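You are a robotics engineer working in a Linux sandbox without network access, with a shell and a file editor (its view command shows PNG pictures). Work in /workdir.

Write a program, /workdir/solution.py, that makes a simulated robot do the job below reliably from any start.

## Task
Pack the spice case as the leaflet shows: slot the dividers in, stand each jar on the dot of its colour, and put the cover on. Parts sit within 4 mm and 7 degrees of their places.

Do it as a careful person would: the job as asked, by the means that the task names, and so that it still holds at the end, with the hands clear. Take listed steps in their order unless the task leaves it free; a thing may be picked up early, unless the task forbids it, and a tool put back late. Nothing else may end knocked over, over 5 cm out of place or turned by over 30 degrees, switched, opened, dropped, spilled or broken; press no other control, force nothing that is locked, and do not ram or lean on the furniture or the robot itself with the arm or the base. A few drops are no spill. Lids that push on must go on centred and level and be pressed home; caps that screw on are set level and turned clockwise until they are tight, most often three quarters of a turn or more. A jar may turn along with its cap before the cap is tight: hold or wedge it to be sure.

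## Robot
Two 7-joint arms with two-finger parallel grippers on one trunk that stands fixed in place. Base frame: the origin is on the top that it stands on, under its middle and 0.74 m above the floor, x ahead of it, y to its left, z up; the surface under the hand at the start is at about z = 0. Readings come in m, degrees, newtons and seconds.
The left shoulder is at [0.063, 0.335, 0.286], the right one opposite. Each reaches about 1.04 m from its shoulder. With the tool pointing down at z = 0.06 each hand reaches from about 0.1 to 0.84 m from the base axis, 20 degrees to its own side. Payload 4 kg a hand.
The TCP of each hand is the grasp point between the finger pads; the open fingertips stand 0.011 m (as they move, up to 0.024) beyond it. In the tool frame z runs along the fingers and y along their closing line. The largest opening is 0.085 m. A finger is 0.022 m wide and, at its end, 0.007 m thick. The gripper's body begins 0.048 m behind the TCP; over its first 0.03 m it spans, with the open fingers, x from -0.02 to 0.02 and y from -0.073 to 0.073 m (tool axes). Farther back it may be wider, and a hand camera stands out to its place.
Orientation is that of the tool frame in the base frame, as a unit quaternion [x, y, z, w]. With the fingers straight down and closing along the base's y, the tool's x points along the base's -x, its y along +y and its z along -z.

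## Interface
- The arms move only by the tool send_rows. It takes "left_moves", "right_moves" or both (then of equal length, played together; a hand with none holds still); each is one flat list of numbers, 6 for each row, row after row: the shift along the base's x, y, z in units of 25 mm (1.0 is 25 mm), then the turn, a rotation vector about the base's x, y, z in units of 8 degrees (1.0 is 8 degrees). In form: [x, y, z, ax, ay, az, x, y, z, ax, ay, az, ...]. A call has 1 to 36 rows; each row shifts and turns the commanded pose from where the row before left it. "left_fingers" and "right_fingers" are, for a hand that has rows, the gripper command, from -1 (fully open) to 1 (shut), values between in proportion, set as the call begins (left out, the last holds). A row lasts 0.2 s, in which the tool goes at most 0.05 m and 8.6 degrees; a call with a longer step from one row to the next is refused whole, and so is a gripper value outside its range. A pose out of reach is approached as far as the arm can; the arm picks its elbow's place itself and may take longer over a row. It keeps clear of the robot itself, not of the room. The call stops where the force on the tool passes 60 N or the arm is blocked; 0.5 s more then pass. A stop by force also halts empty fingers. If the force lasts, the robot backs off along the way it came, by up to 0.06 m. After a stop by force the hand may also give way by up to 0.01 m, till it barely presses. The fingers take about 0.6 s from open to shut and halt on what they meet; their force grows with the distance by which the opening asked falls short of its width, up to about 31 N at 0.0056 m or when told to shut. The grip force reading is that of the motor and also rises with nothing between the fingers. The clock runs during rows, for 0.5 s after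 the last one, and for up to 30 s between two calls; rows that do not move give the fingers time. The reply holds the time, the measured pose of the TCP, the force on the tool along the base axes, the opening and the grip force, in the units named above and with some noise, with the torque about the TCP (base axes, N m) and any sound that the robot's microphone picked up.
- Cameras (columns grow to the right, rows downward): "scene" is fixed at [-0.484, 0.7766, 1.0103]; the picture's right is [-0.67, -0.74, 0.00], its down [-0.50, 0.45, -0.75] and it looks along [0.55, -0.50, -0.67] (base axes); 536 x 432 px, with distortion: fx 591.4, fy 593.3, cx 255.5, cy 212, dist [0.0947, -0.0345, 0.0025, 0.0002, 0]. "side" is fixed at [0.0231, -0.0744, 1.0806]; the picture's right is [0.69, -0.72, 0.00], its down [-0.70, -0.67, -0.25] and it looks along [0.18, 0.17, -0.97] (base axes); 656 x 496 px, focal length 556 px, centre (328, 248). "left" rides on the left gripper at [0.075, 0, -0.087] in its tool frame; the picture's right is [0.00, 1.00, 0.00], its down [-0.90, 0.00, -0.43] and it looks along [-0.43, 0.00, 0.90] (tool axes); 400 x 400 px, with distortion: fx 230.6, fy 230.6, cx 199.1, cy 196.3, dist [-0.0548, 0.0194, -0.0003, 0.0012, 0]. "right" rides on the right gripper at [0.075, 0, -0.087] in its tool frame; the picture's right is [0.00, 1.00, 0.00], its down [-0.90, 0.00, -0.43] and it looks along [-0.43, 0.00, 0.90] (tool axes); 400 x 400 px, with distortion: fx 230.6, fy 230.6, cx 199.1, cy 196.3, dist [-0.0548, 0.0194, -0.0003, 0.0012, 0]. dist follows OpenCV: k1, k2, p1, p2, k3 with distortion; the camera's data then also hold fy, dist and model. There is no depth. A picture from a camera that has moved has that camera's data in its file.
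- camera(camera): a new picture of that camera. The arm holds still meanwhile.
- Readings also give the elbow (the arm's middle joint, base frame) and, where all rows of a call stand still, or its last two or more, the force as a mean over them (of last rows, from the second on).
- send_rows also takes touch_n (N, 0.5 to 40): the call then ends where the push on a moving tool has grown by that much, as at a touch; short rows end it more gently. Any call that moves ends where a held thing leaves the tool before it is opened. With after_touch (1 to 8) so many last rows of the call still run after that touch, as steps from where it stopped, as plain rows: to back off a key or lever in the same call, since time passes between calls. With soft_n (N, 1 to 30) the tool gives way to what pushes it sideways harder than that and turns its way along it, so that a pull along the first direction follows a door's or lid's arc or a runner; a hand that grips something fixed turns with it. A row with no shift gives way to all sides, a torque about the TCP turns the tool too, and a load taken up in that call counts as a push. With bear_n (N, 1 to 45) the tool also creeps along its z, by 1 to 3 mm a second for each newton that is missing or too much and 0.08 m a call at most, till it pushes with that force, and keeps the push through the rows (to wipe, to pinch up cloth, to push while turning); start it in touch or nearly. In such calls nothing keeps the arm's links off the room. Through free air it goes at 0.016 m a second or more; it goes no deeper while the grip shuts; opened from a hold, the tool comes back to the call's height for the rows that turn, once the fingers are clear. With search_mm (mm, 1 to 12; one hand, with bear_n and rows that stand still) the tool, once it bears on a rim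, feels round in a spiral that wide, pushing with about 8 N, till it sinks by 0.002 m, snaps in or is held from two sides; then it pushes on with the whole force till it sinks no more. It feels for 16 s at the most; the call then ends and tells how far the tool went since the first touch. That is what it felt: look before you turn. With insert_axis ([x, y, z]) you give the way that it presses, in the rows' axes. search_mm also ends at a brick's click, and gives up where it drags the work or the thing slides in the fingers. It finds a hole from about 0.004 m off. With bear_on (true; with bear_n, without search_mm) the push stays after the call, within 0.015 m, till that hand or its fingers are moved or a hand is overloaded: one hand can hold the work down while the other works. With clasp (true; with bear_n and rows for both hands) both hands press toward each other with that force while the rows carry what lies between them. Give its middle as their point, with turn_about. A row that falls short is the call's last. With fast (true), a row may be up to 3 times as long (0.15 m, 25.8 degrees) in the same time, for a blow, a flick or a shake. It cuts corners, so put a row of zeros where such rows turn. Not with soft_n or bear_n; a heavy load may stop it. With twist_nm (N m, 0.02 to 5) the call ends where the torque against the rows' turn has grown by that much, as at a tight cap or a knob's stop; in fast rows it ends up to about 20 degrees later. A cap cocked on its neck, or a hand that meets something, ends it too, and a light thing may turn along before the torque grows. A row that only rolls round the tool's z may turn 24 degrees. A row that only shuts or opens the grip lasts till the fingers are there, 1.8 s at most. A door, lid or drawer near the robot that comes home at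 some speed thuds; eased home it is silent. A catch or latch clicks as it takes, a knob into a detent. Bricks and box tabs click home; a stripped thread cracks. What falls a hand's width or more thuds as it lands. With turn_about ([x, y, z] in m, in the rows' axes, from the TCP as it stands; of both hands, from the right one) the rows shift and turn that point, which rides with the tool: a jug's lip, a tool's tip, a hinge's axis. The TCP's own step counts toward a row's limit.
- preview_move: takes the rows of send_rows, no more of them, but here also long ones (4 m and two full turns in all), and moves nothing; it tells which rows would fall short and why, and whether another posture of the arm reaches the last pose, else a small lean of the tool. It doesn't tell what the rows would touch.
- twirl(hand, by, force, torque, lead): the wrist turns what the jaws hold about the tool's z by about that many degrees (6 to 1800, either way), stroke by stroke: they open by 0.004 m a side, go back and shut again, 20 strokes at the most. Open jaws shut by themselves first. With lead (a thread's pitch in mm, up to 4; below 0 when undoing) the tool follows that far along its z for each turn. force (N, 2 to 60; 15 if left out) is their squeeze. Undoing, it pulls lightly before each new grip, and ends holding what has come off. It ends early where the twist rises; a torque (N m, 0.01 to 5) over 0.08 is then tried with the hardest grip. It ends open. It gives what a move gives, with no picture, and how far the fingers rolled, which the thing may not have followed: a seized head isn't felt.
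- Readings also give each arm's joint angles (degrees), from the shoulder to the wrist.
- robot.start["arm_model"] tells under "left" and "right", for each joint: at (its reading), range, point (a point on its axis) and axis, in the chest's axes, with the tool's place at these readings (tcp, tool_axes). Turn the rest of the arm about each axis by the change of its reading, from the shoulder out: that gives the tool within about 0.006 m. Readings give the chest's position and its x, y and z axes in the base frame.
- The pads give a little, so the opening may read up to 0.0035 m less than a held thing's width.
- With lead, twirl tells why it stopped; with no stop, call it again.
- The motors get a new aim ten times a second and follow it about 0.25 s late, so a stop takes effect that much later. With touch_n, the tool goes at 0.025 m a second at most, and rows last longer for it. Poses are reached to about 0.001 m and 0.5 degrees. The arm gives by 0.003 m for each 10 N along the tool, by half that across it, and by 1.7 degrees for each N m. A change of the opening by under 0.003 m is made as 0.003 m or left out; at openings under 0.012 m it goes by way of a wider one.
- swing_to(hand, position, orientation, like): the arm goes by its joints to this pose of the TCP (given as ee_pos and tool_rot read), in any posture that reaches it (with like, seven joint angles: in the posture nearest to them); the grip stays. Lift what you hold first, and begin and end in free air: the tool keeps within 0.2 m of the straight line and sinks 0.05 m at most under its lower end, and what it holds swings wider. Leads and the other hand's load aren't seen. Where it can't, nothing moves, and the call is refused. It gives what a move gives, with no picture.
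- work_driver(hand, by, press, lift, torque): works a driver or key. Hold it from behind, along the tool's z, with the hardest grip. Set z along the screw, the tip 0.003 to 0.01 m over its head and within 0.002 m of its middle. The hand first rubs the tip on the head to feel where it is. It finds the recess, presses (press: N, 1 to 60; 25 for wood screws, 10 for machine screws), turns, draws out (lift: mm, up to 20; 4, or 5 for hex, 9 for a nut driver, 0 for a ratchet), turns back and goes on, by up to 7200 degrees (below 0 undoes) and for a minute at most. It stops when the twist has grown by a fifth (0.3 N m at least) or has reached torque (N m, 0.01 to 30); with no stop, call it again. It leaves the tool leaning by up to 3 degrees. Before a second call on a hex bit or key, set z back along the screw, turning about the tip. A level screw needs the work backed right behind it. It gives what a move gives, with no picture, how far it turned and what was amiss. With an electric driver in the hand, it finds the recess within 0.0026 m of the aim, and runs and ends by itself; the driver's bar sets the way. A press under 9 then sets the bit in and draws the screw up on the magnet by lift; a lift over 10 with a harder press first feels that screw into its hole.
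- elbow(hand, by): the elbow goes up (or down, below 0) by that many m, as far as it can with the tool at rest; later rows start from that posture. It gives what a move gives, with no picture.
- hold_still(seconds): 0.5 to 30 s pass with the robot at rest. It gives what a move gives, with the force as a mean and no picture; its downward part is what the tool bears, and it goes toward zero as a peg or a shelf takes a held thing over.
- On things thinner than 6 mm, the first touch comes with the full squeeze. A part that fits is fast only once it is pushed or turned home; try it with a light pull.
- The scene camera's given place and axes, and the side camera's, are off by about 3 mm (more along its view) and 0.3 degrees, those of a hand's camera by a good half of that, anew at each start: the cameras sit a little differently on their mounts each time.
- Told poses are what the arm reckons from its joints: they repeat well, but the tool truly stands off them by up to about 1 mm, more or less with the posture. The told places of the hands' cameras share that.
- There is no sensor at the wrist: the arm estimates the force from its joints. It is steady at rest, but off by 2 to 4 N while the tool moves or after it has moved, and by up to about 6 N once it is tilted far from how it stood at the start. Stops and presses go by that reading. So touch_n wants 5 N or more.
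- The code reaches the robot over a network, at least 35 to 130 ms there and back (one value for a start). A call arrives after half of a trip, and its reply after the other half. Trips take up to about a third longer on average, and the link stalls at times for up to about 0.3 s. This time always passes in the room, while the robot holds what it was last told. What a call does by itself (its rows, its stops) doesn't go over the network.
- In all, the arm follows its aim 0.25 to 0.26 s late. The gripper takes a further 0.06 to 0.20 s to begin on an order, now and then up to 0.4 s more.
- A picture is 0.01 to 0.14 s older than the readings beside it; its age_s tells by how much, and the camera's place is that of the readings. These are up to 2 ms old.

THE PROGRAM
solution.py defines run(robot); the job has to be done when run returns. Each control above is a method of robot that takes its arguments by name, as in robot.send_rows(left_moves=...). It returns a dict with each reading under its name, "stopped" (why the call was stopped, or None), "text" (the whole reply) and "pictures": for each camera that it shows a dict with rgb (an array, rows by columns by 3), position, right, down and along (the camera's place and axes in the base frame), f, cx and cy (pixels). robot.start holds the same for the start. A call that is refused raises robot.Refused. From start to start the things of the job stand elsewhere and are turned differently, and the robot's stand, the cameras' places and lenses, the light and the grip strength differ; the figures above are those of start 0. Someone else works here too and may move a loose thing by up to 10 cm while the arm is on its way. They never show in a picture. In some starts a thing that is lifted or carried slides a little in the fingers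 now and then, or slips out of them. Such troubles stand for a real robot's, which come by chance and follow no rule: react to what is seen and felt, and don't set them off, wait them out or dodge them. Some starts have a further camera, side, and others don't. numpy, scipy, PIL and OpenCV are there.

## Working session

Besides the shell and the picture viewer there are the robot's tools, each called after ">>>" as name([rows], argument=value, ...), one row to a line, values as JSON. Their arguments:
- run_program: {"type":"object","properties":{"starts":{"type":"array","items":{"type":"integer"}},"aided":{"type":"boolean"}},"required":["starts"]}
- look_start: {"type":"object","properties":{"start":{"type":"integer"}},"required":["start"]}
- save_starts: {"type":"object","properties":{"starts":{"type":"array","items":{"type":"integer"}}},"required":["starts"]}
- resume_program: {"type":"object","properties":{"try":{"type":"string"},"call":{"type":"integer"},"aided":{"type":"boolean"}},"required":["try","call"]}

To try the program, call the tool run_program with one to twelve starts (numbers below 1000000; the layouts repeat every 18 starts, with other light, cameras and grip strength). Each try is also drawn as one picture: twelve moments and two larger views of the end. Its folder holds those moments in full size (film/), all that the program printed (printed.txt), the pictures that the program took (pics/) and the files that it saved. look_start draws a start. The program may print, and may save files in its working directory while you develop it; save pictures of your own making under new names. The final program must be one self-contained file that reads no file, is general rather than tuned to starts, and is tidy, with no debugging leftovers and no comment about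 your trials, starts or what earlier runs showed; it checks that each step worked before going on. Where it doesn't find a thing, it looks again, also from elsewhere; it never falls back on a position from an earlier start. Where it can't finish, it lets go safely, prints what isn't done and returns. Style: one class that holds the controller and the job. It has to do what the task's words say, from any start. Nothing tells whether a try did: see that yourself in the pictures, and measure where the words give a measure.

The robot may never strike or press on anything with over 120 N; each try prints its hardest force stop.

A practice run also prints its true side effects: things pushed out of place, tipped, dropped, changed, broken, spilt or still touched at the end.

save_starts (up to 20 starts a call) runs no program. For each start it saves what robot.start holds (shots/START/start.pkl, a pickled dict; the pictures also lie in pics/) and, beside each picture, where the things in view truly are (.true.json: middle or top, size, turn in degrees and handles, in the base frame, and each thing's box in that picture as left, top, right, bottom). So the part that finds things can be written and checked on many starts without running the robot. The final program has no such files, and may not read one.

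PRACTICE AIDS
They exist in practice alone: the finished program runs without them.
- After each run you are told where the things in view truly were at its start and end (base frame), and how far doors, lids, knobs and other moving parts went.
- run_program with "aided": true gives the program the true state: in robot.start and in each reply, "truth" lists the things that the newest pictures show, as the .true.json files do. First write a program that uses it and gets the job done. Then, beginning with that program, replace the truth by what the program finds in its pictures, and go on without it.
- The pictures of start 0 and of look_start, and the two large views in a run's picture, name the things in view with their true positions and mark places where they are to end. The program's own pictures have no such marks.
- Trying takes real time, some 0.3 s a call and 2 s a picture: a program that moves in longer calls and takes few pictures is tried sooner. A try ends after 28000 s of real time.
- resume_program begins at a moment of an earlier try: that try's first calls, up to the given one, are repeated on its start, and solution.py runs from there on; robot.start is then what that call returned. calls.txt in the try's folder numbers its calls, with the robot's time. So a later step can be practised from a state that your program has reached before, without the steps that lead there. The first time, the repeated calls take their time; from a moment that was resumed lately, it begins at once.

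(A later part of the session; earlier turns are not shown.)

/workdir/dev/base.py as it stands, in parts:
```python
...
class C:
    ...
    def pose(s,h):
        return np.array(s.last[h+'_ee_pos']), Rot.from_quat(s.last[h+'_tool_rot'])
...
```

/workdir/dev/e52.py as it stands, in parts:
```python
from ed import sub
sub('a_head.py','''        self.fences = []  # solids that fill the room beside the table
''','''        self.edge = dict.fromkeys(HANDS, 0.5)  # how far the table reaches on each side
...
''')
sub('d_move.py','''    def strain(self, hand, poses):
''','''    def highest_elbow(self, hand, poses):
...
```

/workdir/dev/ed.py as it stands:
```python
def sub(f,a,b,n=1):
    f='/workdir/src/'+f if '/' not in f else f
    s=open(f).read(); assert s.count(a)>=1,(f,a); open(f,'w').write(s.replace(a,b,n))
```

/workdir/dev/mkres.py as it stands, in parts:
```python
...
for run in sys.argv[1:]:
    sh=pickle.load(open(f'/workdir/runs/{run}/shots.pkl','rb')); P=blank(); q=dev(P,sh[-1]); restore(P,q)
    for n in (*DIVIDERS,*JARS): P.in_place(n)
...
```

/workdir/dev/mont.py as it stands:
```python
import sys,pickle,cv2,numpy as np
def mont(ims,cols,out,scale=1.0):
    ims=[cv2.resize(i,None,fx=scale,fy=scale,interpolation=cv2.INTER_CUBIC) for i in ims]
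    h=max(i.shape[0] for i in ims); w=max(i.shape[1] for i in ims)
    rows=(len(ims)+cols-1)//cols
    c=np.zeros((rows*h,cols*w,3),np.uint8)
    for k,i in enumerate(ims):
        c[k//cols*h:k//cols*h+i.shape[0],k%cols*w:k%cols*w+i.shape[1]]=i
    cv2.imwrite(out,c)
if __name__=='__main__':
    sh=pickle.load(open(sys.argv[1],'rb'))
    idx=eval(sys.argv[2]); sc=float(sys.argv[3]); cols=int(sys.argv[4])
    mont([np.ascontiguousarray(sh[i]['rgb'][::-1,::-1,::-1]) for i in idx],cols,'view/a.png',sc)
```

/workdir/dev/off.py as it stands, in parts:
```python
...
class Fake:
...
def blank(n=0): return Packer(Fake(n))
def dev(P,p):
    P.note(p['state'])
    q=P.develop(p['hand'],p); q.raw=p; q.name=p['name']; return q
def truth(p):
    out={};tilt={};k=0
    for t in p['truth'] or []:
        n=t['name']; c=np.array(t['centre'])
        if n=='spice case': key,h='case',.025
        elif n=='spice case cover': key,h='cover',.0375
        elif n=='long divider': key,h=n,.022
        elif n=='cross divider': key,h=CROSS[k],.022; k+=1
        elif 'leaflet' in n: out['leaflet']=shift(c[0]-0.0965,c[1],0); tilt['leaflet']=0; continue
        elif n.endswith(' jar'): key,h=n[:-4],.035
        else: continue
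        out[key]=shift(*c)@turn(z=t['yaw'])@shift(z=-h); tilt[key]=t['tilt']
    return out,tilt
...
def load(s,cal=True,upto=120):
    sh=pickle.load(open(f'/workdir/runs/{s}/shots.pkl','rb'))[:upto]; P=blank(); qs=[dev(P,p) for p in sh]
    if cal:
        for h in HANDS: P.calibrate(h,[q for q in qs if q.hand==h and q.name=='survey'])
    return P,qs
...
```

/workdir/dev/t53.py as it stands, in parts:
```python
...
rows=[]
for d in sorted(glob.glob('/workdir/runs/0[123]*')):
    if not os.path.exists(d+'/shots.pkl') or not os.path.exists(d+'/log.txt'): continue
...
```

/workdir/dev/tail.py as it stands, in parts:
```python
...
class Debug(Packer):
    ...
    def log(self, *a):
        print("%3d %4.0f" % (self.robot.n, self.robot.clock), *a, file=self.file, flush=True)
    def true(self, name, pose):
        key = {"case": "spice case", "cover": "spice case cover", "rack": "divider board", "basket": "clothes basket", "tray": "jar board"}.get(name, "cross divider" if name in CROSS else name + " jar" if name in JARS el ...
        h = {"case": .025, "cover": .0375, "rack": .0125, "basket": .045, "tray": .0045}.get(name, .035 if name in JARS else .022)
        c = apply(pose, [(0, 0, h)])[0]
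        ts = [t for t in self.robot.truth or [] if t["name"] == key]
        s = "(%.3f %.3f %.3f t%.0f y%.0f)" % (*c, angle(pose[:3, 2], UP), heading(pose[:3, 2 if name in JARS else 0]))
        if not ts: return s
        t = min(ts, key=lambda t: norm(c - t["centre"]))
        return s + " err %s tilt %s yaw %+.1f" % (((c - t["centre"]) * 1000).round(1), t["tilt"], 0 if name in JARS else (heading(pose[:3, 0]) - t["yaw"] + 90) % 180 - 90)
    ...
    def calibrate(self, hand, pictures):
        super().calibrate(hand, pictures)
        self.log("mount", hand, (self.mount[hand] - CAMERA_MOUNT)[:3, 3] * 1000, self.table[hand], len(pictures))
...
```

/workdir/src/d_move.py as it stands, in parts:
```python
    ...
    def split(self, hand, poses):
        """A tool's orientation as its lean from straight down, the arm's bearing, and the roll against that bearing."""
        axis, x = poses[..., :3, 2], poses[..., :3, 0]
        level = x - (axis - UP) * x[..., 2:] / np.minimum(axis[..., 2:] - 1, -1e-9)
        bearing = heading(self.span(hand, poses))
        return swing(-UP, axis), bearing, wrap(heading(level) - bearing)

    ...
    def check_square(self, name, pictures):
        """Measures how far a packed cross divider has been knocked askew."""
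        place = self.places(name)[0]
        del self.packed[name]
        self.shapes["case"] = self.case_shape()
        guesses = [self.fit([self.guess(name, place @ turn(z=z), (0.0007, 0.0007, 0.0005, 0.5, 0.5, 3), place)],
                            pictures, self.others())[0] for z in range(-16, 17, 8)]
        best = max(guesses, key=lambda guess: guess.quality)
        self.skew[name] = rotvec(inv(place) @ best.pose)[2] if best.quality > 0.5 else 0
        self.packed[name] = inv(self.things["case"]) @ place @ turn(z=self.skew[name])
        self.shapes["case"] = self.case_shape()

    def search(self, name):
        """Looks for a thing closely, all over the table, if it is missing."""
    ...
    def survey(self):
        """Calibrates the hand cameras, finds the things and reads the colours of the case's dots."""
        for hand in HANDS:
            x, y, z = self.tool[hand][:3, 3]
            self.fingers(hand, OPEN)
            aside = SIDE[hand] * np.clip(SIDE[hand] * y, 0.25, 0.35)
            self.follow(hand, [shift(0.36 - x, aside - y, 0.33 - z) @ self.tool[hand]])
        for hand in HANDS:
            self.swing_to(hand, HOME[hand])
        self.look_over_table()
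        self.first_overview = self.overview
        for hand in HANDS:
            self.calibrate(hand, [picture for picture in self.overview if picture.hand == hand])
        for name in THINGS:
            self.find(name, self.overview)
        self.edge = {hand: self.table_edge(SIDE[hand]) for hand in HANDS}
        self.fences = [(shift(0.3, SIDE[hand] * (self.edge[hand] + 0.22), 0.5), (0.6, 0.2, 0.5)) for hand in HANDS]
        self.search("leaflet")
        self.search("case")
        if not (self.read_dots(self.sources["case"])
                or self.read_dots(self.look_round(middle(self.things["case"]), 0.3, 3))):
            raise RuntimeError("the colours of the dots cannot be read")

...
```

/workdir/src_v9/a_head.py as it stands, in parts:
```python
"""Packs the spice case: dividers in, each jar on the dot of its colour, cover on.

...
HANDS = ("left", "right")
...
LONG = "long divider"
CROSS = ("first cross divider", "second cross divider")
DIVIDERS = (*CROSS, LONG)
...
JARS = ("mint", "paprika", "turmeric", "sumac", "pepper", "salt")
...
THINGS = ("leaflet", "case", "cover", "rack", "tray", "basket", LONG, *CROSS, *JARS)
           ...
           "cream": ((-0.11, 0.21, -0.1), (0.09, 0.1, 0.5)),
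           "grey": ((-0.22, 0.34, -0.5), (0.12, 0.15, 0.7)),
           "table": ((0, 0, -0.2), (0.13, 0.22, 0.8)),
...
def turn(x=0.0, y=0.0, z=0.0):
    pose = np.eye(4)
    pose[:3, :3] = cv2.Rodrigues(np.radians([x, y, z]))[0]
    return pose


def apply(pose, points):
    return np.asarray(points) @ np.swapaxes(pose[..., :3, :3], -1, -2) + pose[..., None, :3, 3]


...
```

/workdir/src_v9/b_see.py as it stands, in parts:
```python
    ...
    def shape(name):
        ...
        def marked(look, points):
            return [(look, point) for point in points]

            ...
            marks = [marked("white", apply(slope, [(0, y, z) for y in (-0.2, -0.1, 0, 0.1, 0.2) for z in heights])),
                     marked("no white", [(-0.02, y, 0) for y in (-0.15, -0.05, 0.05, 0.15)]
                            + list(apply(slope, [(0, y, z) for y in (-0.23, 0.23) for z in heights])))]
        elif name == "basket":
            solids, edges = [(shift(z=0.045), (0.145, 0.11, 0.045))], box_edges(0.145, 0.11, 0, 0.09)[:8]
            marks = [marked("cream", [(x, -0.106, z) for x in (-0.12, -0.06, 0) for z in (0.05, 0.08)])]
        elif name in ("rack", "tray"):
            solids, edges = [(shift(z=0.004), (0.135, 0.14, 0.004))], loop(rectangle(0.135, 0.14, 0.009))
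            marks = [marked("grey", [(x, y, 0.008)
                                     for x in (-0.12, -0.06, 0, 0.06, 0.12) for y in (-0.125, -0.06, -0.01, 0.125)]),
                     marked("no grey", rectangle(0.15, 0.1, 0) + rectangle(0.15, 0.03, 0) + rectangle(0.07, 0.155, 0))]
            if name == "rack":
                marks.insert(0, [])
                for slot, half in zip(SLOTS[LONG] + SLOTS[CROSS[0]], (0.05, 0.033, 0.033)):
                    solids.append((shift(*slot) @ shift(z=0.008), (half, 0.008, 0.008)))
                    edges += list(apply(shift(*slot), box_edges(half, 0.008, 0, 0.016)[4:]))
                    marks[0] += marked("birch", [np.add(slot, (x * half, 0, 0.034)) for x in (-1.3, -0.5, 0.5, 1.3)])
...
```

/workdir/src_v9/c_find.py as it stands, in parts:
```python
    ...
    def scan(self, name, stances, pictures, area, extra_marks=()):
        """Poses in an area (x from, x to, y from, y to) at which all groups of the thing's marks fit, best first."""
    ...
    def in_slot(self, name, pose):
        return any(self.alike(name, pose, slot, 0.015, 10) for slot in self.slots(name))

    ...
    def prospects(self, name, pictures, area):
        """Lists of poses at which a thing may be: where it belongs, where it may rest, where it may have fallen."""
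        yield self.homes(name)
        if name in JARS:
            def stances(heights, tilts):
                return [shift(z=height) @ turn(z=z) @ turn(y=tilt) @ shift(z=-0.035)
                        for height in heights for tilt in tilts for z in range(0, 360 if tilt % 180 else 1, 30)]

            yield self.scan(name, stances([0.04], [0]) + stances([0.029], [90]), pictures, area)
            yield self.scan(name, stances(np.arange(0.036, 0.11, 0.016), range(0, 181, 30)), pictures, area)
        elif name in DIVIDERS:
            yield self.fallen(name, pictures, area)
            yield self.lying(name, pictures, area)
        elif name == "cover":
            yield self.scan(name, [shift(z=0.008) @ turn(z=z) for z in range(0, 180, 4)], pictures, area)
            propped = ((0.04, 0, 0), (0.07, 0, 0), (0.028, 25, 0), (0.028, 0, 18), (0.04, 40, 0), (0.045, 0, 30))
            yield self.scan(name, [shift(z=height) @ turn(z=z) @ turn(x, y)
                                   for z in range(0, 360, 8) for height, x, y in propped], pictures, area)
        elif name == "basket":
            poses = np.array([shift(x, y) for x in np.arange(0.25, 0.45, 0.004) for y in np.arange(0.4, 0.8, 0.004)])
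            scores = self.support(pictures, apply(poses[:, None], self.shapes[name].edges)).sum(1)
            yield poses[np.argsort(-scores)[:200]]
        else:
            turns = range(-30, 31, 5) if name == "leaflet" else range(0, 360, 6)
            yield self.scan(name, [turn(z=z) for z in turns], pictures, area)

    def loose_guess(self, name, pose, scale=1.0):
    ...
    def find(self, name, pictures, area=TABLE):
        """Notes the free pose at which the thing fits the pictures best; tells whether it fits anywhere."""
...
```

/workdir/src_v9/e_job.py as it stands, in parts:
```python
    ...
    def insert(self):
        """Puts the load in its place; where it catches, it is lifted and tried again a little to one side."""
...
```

```bash
cd /workdir/dev && cat > e55.py <<'EOF'
from ed import sub
sub('a_head.py','"grey": ((-0.22, 0.34, -0.5), (0.12, 0.15, 0.7))','"grey": ((-0.21, 0.33, -0.7), (0.12, 0.15, 0.95))')
sub('c_find.py','''            yield self.scan(name, [turn(z=z) for z in turns], pictures, area)
''','''            poses = self.scan(name, [turn(z=z) for z in turns], pictures, area)
            yield poses
            yield [pose for pose in poses if norm(pose[:3, 3] - poses[0][:3, 3]) > 0.18]
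''')
sub('d_move.py','''        for name in THINGS:
            self.find(name, self.overview)
''','''        for name in THINGS:
            if name not in DIVIDERS:
                self.find(name, self.overview)
''')
sub('d_move.py','''        self.search("leaflet")
        self.search("case")
''','''        for name in ("leaflet", "case", "rack"):
            self.search(name)
        for name in (LONG, *CROSS):
            self.find(name, self.overview)
''')
EOF
python e55.py; nproc; cat > t56.py <<'EOF'
from off import *
import re
k,n=map(int,sys.argv[1:3]); seen=set(); runs=[]
for d in sorted(glob.glob('/workdir/runs/0[123]*'),reverse=True):
    s=d.split('start')[-1]
    if s in seen or not os.path.exists(d+'/shots.pkl') or int(os.path.basename(d)[:3]) in (28,29,30,31): continue
    seen.add(s); runs.append(os.path.basename(d))
for run in runs[k::n]:
    sh=pickle.load(open(f'/workdir/runs/{run}/shots.pkl','rb')); sh=[p for p in sh[:10] if p['name']=='survey']
    if len(sh)<8 or sh[0]['state']['clock']>100: continue
    P=blank(); qs=[dev(P,p) for p in sh]
    for h in HANDS: P.calibrate(h,[q for q in qs if q.hand==h])
    tr={}
    for p in sh:
        for t in p['truth'] or []: tr.setdefault(t['name'],[]).append(t)
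    cnt=Counter(); rf=P.refine
    def refine(name,*a): cnt[name]+=1; g=rf(name,*a); best[name]=max(best.get(name,(0,0)),(round(float(g.quality),2),round(float(g.colour),2))) if g.likely else best.get(name,(0,0)); return g
    best={}; P.refine=refine
    for name in [x for x in THINGS if x not in DIVIDERS]+[LONG,*CROSS]: P.find(name,qs)
    out=[]
    for name in THINGS:
        key={"case":"spice case","cover":"spice case cover","rack":"divider board","basket":"clothes basket","tray":"jar board"}.get(name,"cross divider" if name in CROSS else name+" jar" if name in JARS else name)
        if name not in P.things: out.append(name+' MISSING'); continue
        if key not in tr: continue
        h={"case":.025,"cover":.0375,"rack":.0125,"basket":.045,"tray":.0045}.get(name,.035 if name in JARS else .022)
        e=min(norm(apply(P.things[name],[(0,0,h)])[0]-t['centre']) for t in tr[key])
        if e>0.009 or name in DIVIDERS and not P.in_slot(name,P.things[name]): out.append('%s off %.0f'%(name,e*1000))
    print(run,'rack',cnt['rack'],best.get('rack'),'tray',cnt['tray'],best.get('tray'),out,flush=True)
EOF
for k in 0 1; do OMP_NUM_THREADS=1 OPENBLAS_NUM_THREADS=1 timeout 1500 python t56.py $k 2 > /tmp/t56_$k.txt 2>&1 & done; wait; cat /tmp/t56_*.txt | wc -l; cat /tmp/t56_*.txt | grep -E "5406|MISSING|off|Error" | cut -c1-160; cat /tmp/t56_*.txt | awk '{print $3}' | sort -n | uniq -c | tr '\n' ' '
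```

```text
2
Still running in the background as job /tmp/bash_jobs.1000/d4108059c50d (pid 26246).
```

```bash
cat /tmp/bash_jobs.1000/d4108059c50d/stdout; echo; cat /tmp/bash_jobs.1000/d4108059c50d/stderr | tail -3; cat /tmp/t56_*.txt | tr -d '(),' | awk '{print $4}' | sort -n | head -5 | tr '\n' ' '
```

```text
2
59
036_start5406 rack 16 (0.61, 0.58) tray 3 (0.79, 0.85) []
020_start125 rack 3 (0.64, 0.63) tray 3 (0.65, 0.82) ['basket MISSING']
018_start119 rack 3 (0.61, 0.7) tray 3 (0.73, 0.87) ['basket MISSING']
017_start95 rack 7 (0.62, 0.63) tray 3 (0.81, 0.89) ['basket MISSING', 'pepper off 14']
016_start77 rack 3 (0.64, 0.65) tray 3 (0.85, 0.73) ['basket MISSING']
020_start139 rack 3 (0.59, 0.67) tray 3 (0.81, 0.95) ['basket MISSING']
019_start137 rack 16 (0.57, 0.67) tray 3 (0.72, 0.91) ['basket MISSING']
019_start131 rack 3 (0.63, 0.66) tray 3 (0.89, 0.91) ['basket MISSING']
019_start123 rack 3 (0.63, 0.68) tray 3 (0.6, 0.83) ['tray off 581']
018_start113 rack 32 (0.53, 0.61) tray 3 (0.82, 0.89) ['basket MISSING']
012_start83 rack 3 (0.61, 0.72) tray 3 (0.75, 0.87) ['basket MISSING']
     52 3       1 7       4 16       2 32 
0.53 0.56 0.57 0.59 0.59 
```

```bash
cd /workdir/dev && cat > t57.py <<'EOF'
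from off import *
old={}; exec(''.join(open(f).read() for f in sorted(glob.glob('/workdir/src_v9/*.py'))),old)
for run in sys.argv[1:]:
    sh=pickle.load(open(f'/workdir/runs/{run}/shots.pkl','rb'))[:10]
    for tag,P in (('old',old['Packer'](Fake(0))),('new',blank())):
        qs=[dev(P,p) for p in sh]
        for h in HANDS: P.calibrate(h,[q for q in qs if q.hand==h])
        rf=P.refine; log=[]
        def refine(name,*a):
            g=rf(name,*a)
            if name=='tray': log.append((g.pose[:2,3].round(2).tolist(),round(float(g.quality),2),round(float(g.colour),2),bool(g.likely)))
            return g
        P.refine=refine
        for name in ('leaflet','case','cover','rack','tray','basket','pepper'): P.find(name,qs)
        print(run,tag,{n:P.things[n][:3,3].round(3).tolist() if n in P.things else None for n in ('rack','tray','basket','pepper')},log[:4] if '123' in run else '')
EOF
(OMP_NUM_THREADS=1 timeout 400 python t57.py 019_start123 020_start125 > /tmp/a.txt 2>&1 & OMP_NUM_THREADS=1 timeout 400 python t57.py 017_start95 > /tmp/b.txt 2>&1; wait); cat /tmp/a.txt /tmp/b.txt | cut -c1-330
```

```text
019_start123 old {'rack': [0.347, 0.249, -0.001], 'tray': [0.332, -0.327, -0.0], 'basket': [0.35, 0.543, 0.001], 'pepper': [0.209, -0.205, 0.009]} [([0.34, -0.33], 0.57, 0.82, True), ([0.33, -0.33], 0.71, 0.81, True), ([0.33, 0.25], 0.56, 0.68, True)]
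019_start123 new {'rack': [0.347, 0.249, -0.001], 'tray': [0.332, -0.327, -0.0], 'basket': [0.35, 0.543, 0.001], 'pepper': [0.209, -0.205, 0.009]} [([0.33, 0.25], 0.56, 0.73, True), ([0.34, -0.33], 0.57, 0.82, True), ([0.33, -0.33], 0.71, 0.81, True)]
020_start125 old {'rack': [0.341, 0.314, -0.002], 'tray': [0.308, -0.29, -0.001], 'basket': None, 'pepper': [0.285, -0.183, 0.008]} 
020_start125 new {'rack': [0.341, 0.314, -0.002], 'tray': [0.308, -0.29, -0.001], 'basket': None, 'pepper': [0.286, -0.181, 0.008]} 
017_start95 old {'rack': [0.347, 0.415, -0.002], 'tray': [0.341, -0.194, -0.002], 'basket': None, 'pepper': [0.081, -0.187, 0.079]} 
017_start95 new {'rack': [0.347, 0.415, -0.002], 'tray': [0.341, -0.194, -0.002], 'basket': None, 'pepper': [0.081, -0.187, 0.078]} 
```

```bash
cd /workdir && python - <<'EOF'
import sys; sys.path.insert(0,'dev')
from ed import sub
sub('b_see.py','marks = [marked("grey", [(x, y, 0.008)','marks = [marked("grey", [(x, y, 0.005)')
EOF
sed -i 's/^UPTO = .*/UPTO = 5/; s/^MAXCALL = .*/MAXCALL = 1100/' dev/tail.py; dev/build.sh; df -h /workdir | tail -1
```

```text
1988 solution.py
/dev/vda        252G   12G   71G  14% /
```

>>> save_starts(starts=[6000,6001,6002,6003,6004,6005,6006,6007,6008,6009,6010,6011,6012,6013,6014,6015,6016,6017,6018,6019])

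```text
shots/6000: start.pkl, pics/000_scene.true.json, pics/000_right.true.json, pics/000_left.true.json, pics/000_side.true.json
shots/6001: start.pkl, pics/000_scene.true.json, pics/000_right.true.json, pics/000_left.true.json, pics/000_side.true.json
shots/6002: start.pkl, pics/000_scene.true.json, pics/000_right.true.json, pics/000_left.true.json, pics/000_side.true.json
shots/6003: start.pkl, pics/000_scene.true.json, pics/000_right.true.json, pics/000_left.true.json, pics/000_side.true.json
shots/6004: start.pkl, pics/000_scene.true.json, pics/000_right.true.json, pics/000_left.true.json, pics/000_side.true.json
shots/6005: start.pkl, pics/000_scene.true.json, pics/000_right.true.json, pics/000_left.true.json, pics/000_side.true.json
shots/6006: start.pkl, pics/000_scene.true.json, pics/000_right.true.json, pics/000_left.true.json, pics/000_side.true.json
shots/6007: start.pkl, pics/000_scene.true.json, pics/000_right.true.json, pics/000_left.true.json, pics/000_side.true.json
shots/6008: start.pkl, pics/000_scene.true.json, pics/000_right.true.json, pics/000_left.true.json, pics/000_side.true.json
shots/6009: start.pkl, pics/000_scene.true.json, pics/000_right.true.json, pics/000_left.true.json, pics/000_side.true.json
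shots/6010: start.pkl, pics/000_scene.true.json, pics/000_right.true.json, pics/000_left.true.json, pics/000_side.true.json
shots/6011: start.pkl, pics/000_scene.true.json, pics/000_right.true.json, pics/000_left.true.json, pics/000_side.true.json
shots/6012: start.pkl, pics/000_scene.true.json, pics/000_right.true.json, pics/000_left.true.json, pics/000_side.true.json
shots/6013: start.pkl, pics/000_scene.true.json, pics/000_right.true.json, pics/000_left.true.json, pics/000_side.true.json
shots/6014: start.pkl, pics/000_scene.true.json, pics/000_right.true.json, pics/000_left.true.json, pics/000_side.true.json
shots/6015: start.pkl, pics/000_scene.true.json, pics/000_right.true.json, pics/000_left.true.json, pics/000_side.true.json
shots/6016: start.pkl, pics/000_scene.true.json, pics/000_right.true.json, pics/000_left.true.json, pics/000_side.true.json
shots/6017: start.pkl, pics/000_scene.true.json, pics/000_right.true.json, pics/000_left.true.json, pics/000_side.true.json
shots/6018: start.pkl, pics/000_scene.true.json, pics/000_right.true.json, pics/000_left.true.json, pics/000_side.true.json
shots/6019: start.pkl, pics/000_scene.true.json, pics/000_right.true.json, pics/000_left.true.json, pics/000_side.true.json
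```

>>> save_starts(starts=[6020,6021,6022,6023,6024,6025,6026,6027,6028,6029,6030,6031,6032,6033,6034,6035,6036,6037,6038,6039])

```text
shots/6020: start.pkl, pics/000_scene.true.json, pics/000_right.true.json, pics/000_left.true.json, pics/000_side.true.json
shots/6021: start.pkl, pics/000_scene.true.json, pics/000_right.true.json, pics/000_left.true.json, pics/000_side.true.json
shots/6022: start.pkl, pics/000_scene.true.json, pics/000_right.true.json, pics/000_left.true.json, pics/000_side.true.json
shots/6023: start.pkl, pics/000_scene.true.json, pics/000_right.true.json, pics/000_left.true.json, pics/000_side.true.json
shots/6024: start.pkl, pics/000_scene.true.json, pics/000_right.true.json, pics/000_left.true.json, pics/000_side.true.json
shots/6025: start.pkl, pics/000_scene.true.json, pics/000_right.true.json, pics/000_left.true.json, pics/000_side.true.json
shots/6026: start.pkl, pics/000_scene.true.json, pics/000_right.true.json, pics/000_left.true.json, pics/000_side.true.json
shots/6027: start.pkl, pics/000_scene.true.json, pics/000_right.true.json, pics/000_left.true.json, pics/000_side.true.json
shots/6028: start.pkl, pics/000_scene.true.json, pics/000_right.true.json, pics/000_left.true.json, pics/000_side.true.json
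shots/6029: start.pkl, pics/000_scene.true.json, pics/000_right.true.json, pics/000_left.true.json, pics/000_side.true.json
shots/6030: start.pkl, pics/000_scene.true.json, pics/000_right.true.json, pics/000_left.true.json, pics/000_side.true.json
shots/6031: start.pkl, pics/000_scene.true.json, pics/000_right.true.json, pics/000_left.true.json, pics/000_side.true.json
shots/6032: start.pkl, pics/000_scene.true.json, pics/000_right.true.json, pics/000_left.true.json, pics/000_side.true.json
shots/6033: start.pkl, pics/000_scene.true.json, pics/000_right.true.json, pics/000_left.true.json, pics/000_side.true.json
shots/6034: start.pkl, pics/000_scene.true.json, pics/000_right.true.json, pics/000_left.true.json, pics/000_side.true.json
shots/6035: start.pkl, pics/000_scene.true.json, pics/000_right.true.json, pics/000_left.true.json, pics/000_side.true.json
shots/6036: start.pkl, pics/000_scene.true.json, pics/000_right.true.json, pics/000_left.true.json, pics/000_side.true.json
shots/6037: start.pkl, pics/000_scene.true.json, pics/000_right.true.json, pics/000_left.true.json, pics/000_side.true.json
shots/6038: start.pkl, pics/000_scene.true.json, pics/000_right.true.json, pics/000_left.true.json, pics/000_side.true.json
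shots/6039: start.pkl, pics/000_scene.true.json, pics/000_right.true.json, pics/000_left.true.json, pics/000_side.true.json
```

>>> save_starts(starts=[6040,6041,6042,6043,6044,6045,6046,6047,6048,6049,6050,6051,6052,6053,6054,6055,6056,6057,6058,6059])

```text
shots/6040: start.pkl, pics/000_scene.true.json, pics/000_right.true.json, pics/000_left.true.json, pics/000_side.true.json
shots/6041: start.pkl, pics/000_scene.true.json, pics/000_right.true.json, pics/000_left.true.json, pics/000_side.true.json
shots/6042: start.pkl, pics/000_scene.true.json, pics/000_right.true.json, pics/000_left.true.json, pics/000_side.true.json
shots/6043: start.pkl, pics/000_scene.true.json, pics/000_right.true.json, pics/000_left.true.json, pics/000_side.true.json
shots/6044: start.pkl, pics/000_scene.true.json, pics/000_right.true.json, pics/000_left.true.json, pics/000_side.true.json
shots/6045: start.pkl, pics/000_scene.true.json, pics/000_right.true.json, pics/000_left.true.json, pics/000_side.true.json
shots/6046: start.pkl, pics/000_scene.true.json, pics/000_right.true.json, pics/000_left.true.json, pics/000_side.true.json
shots/6047: start.pkl, pics/000_scene.true.json, pics/000_right.true.json, pics/000_left.true.json, pics/000_side.true.json
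shots/6048: start.pkl, pics/000_scene.true.json, pics/000_right.true.json, pics/000_left.true.json, pics/000_side.true.json
shots/6049: start.pkl, pics/000_scene.true.json, pics/000_right.true.json, pics/000_left.true.json, pics/000_side.true.json
shots/6050: start.pkl, pics/000_scene.true.json, pics/000_right.true.json, pics/000_left.true.json, pics/000_side.true.json
shots/6051: start.pkl, pics/000_scene.true.json, pics/000_right.true.json, pics/000_left.true.json, pics/000_side.true.json
shots/6052: start.pkl, pics/000_scene.true.json, pics/000_right.true.json, pics/000_left.true.json, pics/000_side.true.json
shots/6053: start.pkl, pics/000_scene.true.json, pics/000_right.true.json, pics/000_left.true.json, pics/000_side.true.json
shots/6054: start.pkl, pics/000_scene.true.json, pics/000_right.true.json, pics/000_left.true.json, pics/000_side.true.json
shots/6055: start.pkl, pics/000_scene.true.json, pics/000_right.true.json, pics/000_left.true.json, pics/000_side.true.json
shots/6056: start.pkl, pics/000_scene.true.json, pics/000_right.true.json, pics/000_left.true.json, pics/000_side.true.json
shots/6057: start.pkl, pics/000_scene.true.json, pics/000_right.true.json, pics/000_left.true.json, pics/000_side.true.json
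shots/6058: start.pkl, pics/000_scene.true.json, pics/000_right.true.json, pics/000_left.true.json, pics/000_side.true.json
shots/6059: start.pkl, pics/000_scene.true.json, pics/000_right.true.json, pics/000_left.true.json, pics/000_side.true.json
```

```bash
cd /workdir && python - <<'EOF'
import cv2,numpy as np,glob
def stats(d):
    o=[]
    for h in ('left','right'):
        im=cv2.imread(f'{d}/pics/000_{h}.png')[:220].astype(np.float32); g=im.mean(-1); b=cv2.GaussianBlur(g,(0,0),1.2)
        wood=(im[...,2]>im[...,0]*1.15)&(g>50)
        o.append((np.median(g),(im.max(-1)>=253).mean(),np.median(np.abs(g-b))/(np.median(g)+1)*100,np.log(np.median(im[wood][:,2])/np.median(im[wood][:,0])) if wood.any() else 0))
    s=cv2.imread(f'{d}/pics/000_scene.png').mean(-1)
    return np.array(o),np.percentile(s,90)/(np.percentile(s,30)+3)
S={n:stats(f'shots/{n}') for n in range(6000,6060)}; ref=stats('runs/035_start5406'); print('5406',ref[0].round(2).tolist(),round(ref[1],1))
for name,f in (('dark',lambda s:s[0][:,0].min()),('clipped',lambda s:-s[0][:,1].max()),('noisy',lambda s:-s[0][:,2].max()),('warm',lambda s:-s[0][:,3].max()),('cold',lambda s:s[0][:,3].min()),('contrast',lambda s:-s[1])):
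    print(name,[(n,round(abs(float(f(S[n]))),2)) for n in sorted(S,key=lambda n:f(S[n]))[:5]])
t=[]
for n in S:
    im=cv2.resize(np.vstack([cv2.imread(f'shots/{n}/pics/000_{h}.png')[:230] for h in ('left','right')]),(116,134),interpolation=cv2.INTER_AREA); cv2.putText(im,str(n),(2,12),0,0.42,(255,0,255),1); t.append(im)
cv2.imwrite('view/v.png',np.vstack([np.hstack(t[i:i+12]) for i in range(0,60,12)]))
EOF
```

```text
5406 [[87.67, 0.01, 0.94, 0.64], [88.0, 0.0, 1.31, 0.79]] 4.2
dark [(6049, 57.67), (6009, 62.33), (6001, 71.33), (6024, 71.67), (6042, 77.0)]
clipped [(6039, 0.18), (6049, 0.17), (6052, 0.13), (6024, 0.1), (6048, 0.06)]
noisy [(6008, 1.87), (6024, 1.67), (6025, 1.63), (6000, 1.54), (6020, 1.47)]
warm [(6049, 0.81), (6023, 0.78), (6032, 0.77), (6002, 0.77), (6001, 0.76)]
cold [(6034, 0.44), (6005, 0.47), (6022, 0.48), (6056, 0.5), (6004, 0.52)]
contrast [(6040, 5.87), (6024, 5.66), (6023, 5.57), (6017, 5.33), (6037, 5.06)]
```

View /workdir/view/v.png

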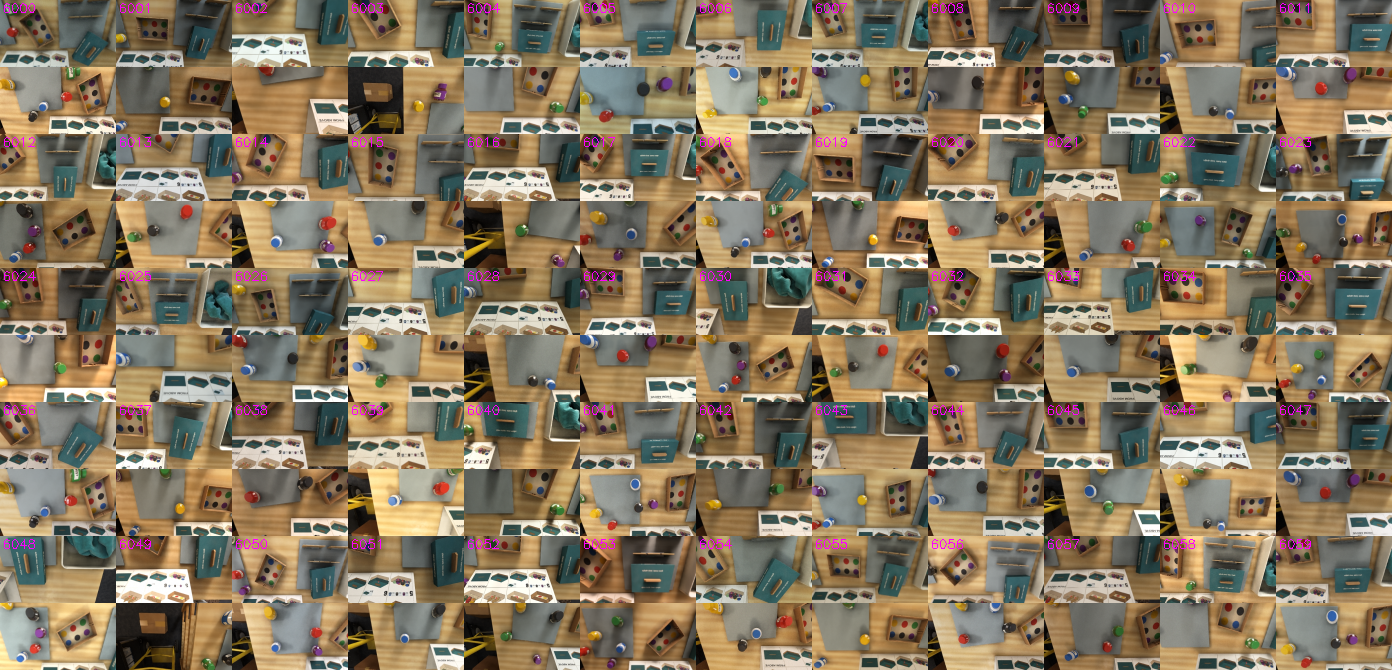

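```bash
cd /workdir; cat dev/build.sh; wc -l src/*.py solution.py; tail -60 solution.py
```

```text
#!/bin/bash
cd /workdir; cat src/*.py > solution.py
if [ "$1" != final ]; then cat dev/tail.py >> solution.py; fi
python -m py_compile solution.py && wc -l solution.py; rm -rf __pycache__
   191 src/a_head.py
   346 src/b_see.py
   248 src/c_find.py
   352 src/d_move.py
   680 src/e_job.py
  1988 solution.py
  3805 total
        n, e, t, c = self.robot.n, self.elbow[hand], self.tool[hand], self.robot.clock; r = super().tuck(hand)
        if self.robot.n > n: self.log("  TUCK", hand, e, "->", self.elbow[hand], "top", self.shoulder[hand] + self.highest_elbow(hand, t), "tool moved %.1f mm %.1f deg, %.1f s" % (1000 * norm((self.tool[hand] - t)[:3, 3]), norm(rotvec(self.tool[hand] @ inv(t))), self.robot.clock - c), np.round(self.joints[hand]))
        return r
    def note(self, reply):
        r = super().note(reply)
        for h in HANDS:
            if hasattr(self, "shoulder") and SIDE[h] * self.elbow[h][1] > self.edge[h] - 0.03: self.log("  OUT", h, self.elbow[h], "edge", self.edge[h], traceback.extract_stack()[-4].name, traceback.extract_stack()[-5].name)
        return r
    def check_square(self, name, pictures):
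        super().check_square(name, pictures)
        if abs(self.skew[name]) > 2: self.log("ASKEW", name, round(self.skew[name], 1), self.true(name, self.things["case"] @ self.packed[name]))
    def squarings(self, name):
        r = super().squarings(name); self.log("SQUARE", name, len(r), r and (r[0][0], (r[0][1][:3, 3] * 1000).round(), (r[0][2] * 1000).round())); return r
    def read_dots(self, p):
        r = super().read_dots(p); self.log("dots", r, {k: tuple(np.round(np.array(v) / CELL, 1)) for k, v in self.cells.items()}); return r
    def plan(self, name, goals=None):
        t = time.time(); p = super().plan(name, goals)
        if p:
            a = self.split(p.hand, self.things[name] @ p.grasp); b = self.split(p.hand, p.goal @ p.grasp) if goals is not None else a
            self.log("PLAN", name, p.hand, "cost %.2f lean %.0f/%.0f roll %.0f/%.0f w %.3f" % (p.cost, norm(a[0]), norm(b[0]), a[2], b[2], p.width), "goal", goals is not None and p.goal[:3, 3].round(3), "%.1fs" % (time.time() - t))
        else: self.log("NO PLAN", name, goals is not None and len(goals))
        return p
    def take(self, plan):
        r = super().take(plan); self.log("  take", r, "width", self.width[plan.hand], self.joints[plan.hand]); return r
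    def travel(self, hand, goal):
        r = super().travel(hand, goal)
        if not r: self.log("  TRAVEL FAILED", hand, goal[:3, 3].round(3), self.tool[hand][:3, 3].round(3), self.joints[hand])
        return r
    def fit(self, guesses, pictures, others):
        r = super().fit(guesses, pictures, others)
        if len(guesses) > 1 or self.load and guesses[0].name == self.load.name:
            for g in guesses: self.log("    fit", g.name, [p.index for p in pictures], "q %.2f n %d" % (g.quality, g.seen), "d", (g.change * g.spread * [1e3, 1e3, 1e3, 1, 1, 1]).round(1), self.true(g.name, g.pose))
        return r
    def watch(self, goal):
        w = self.watched; super().watch(goal)
        if w is None:
            o = OTHER[self.load.hand]; e = (self.tool[o] @ CAMERA_MOUNT)
            self.log("  watch", self.watched is not None, "slope %.0f off %.0f" % (angle(e[:3, 2], -UP) - 13.5, (heading(e[:3, 2]) - heading(self.tool[self.load.hand][:3, 1]) + 90) % 180 - 90), self.joints[o])
    def misfit(self, name, pose):
        r = super().misfit(name, pose)
        if r[0] < 0.03: self.log("  misfit", name, "side %.1f high %.1f turn %.1f" % (r[0] * 1000, r[1] * 1000, r[2]))
        return r
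    def lower(self, goal, offset, touch):
        r = super().lower(goal, offset, touch); self.log("  lower", offset, touch, "OK" if r else "FAILED"); return r
    def swing_to(self, hand, pose):
        j = self.joints[hand]; super().swing_to(hand, pose); self.log("  swing", hand, j, self.joints[hand])
    def run(self):
        global STEPS
        STEPS = STEPS[:UPTO]
        try:
            super().run()
        except Exception:
            self.log(traceback.format_exc()); print(traceback.format_exc()[-600:])
        finally:
            self.log("END", list(self.packed), "real %.0f cpu %.0f MB %d" % (time.time() - self.t0, time.process_time(), resource.getrusage(0).ru_maxrss // 1024), "pics", len(self.shots))
            pickle.dump(self.shots, open("shots.pkl", "wb"))


def run(robot):
    Debug(robot).run()
```

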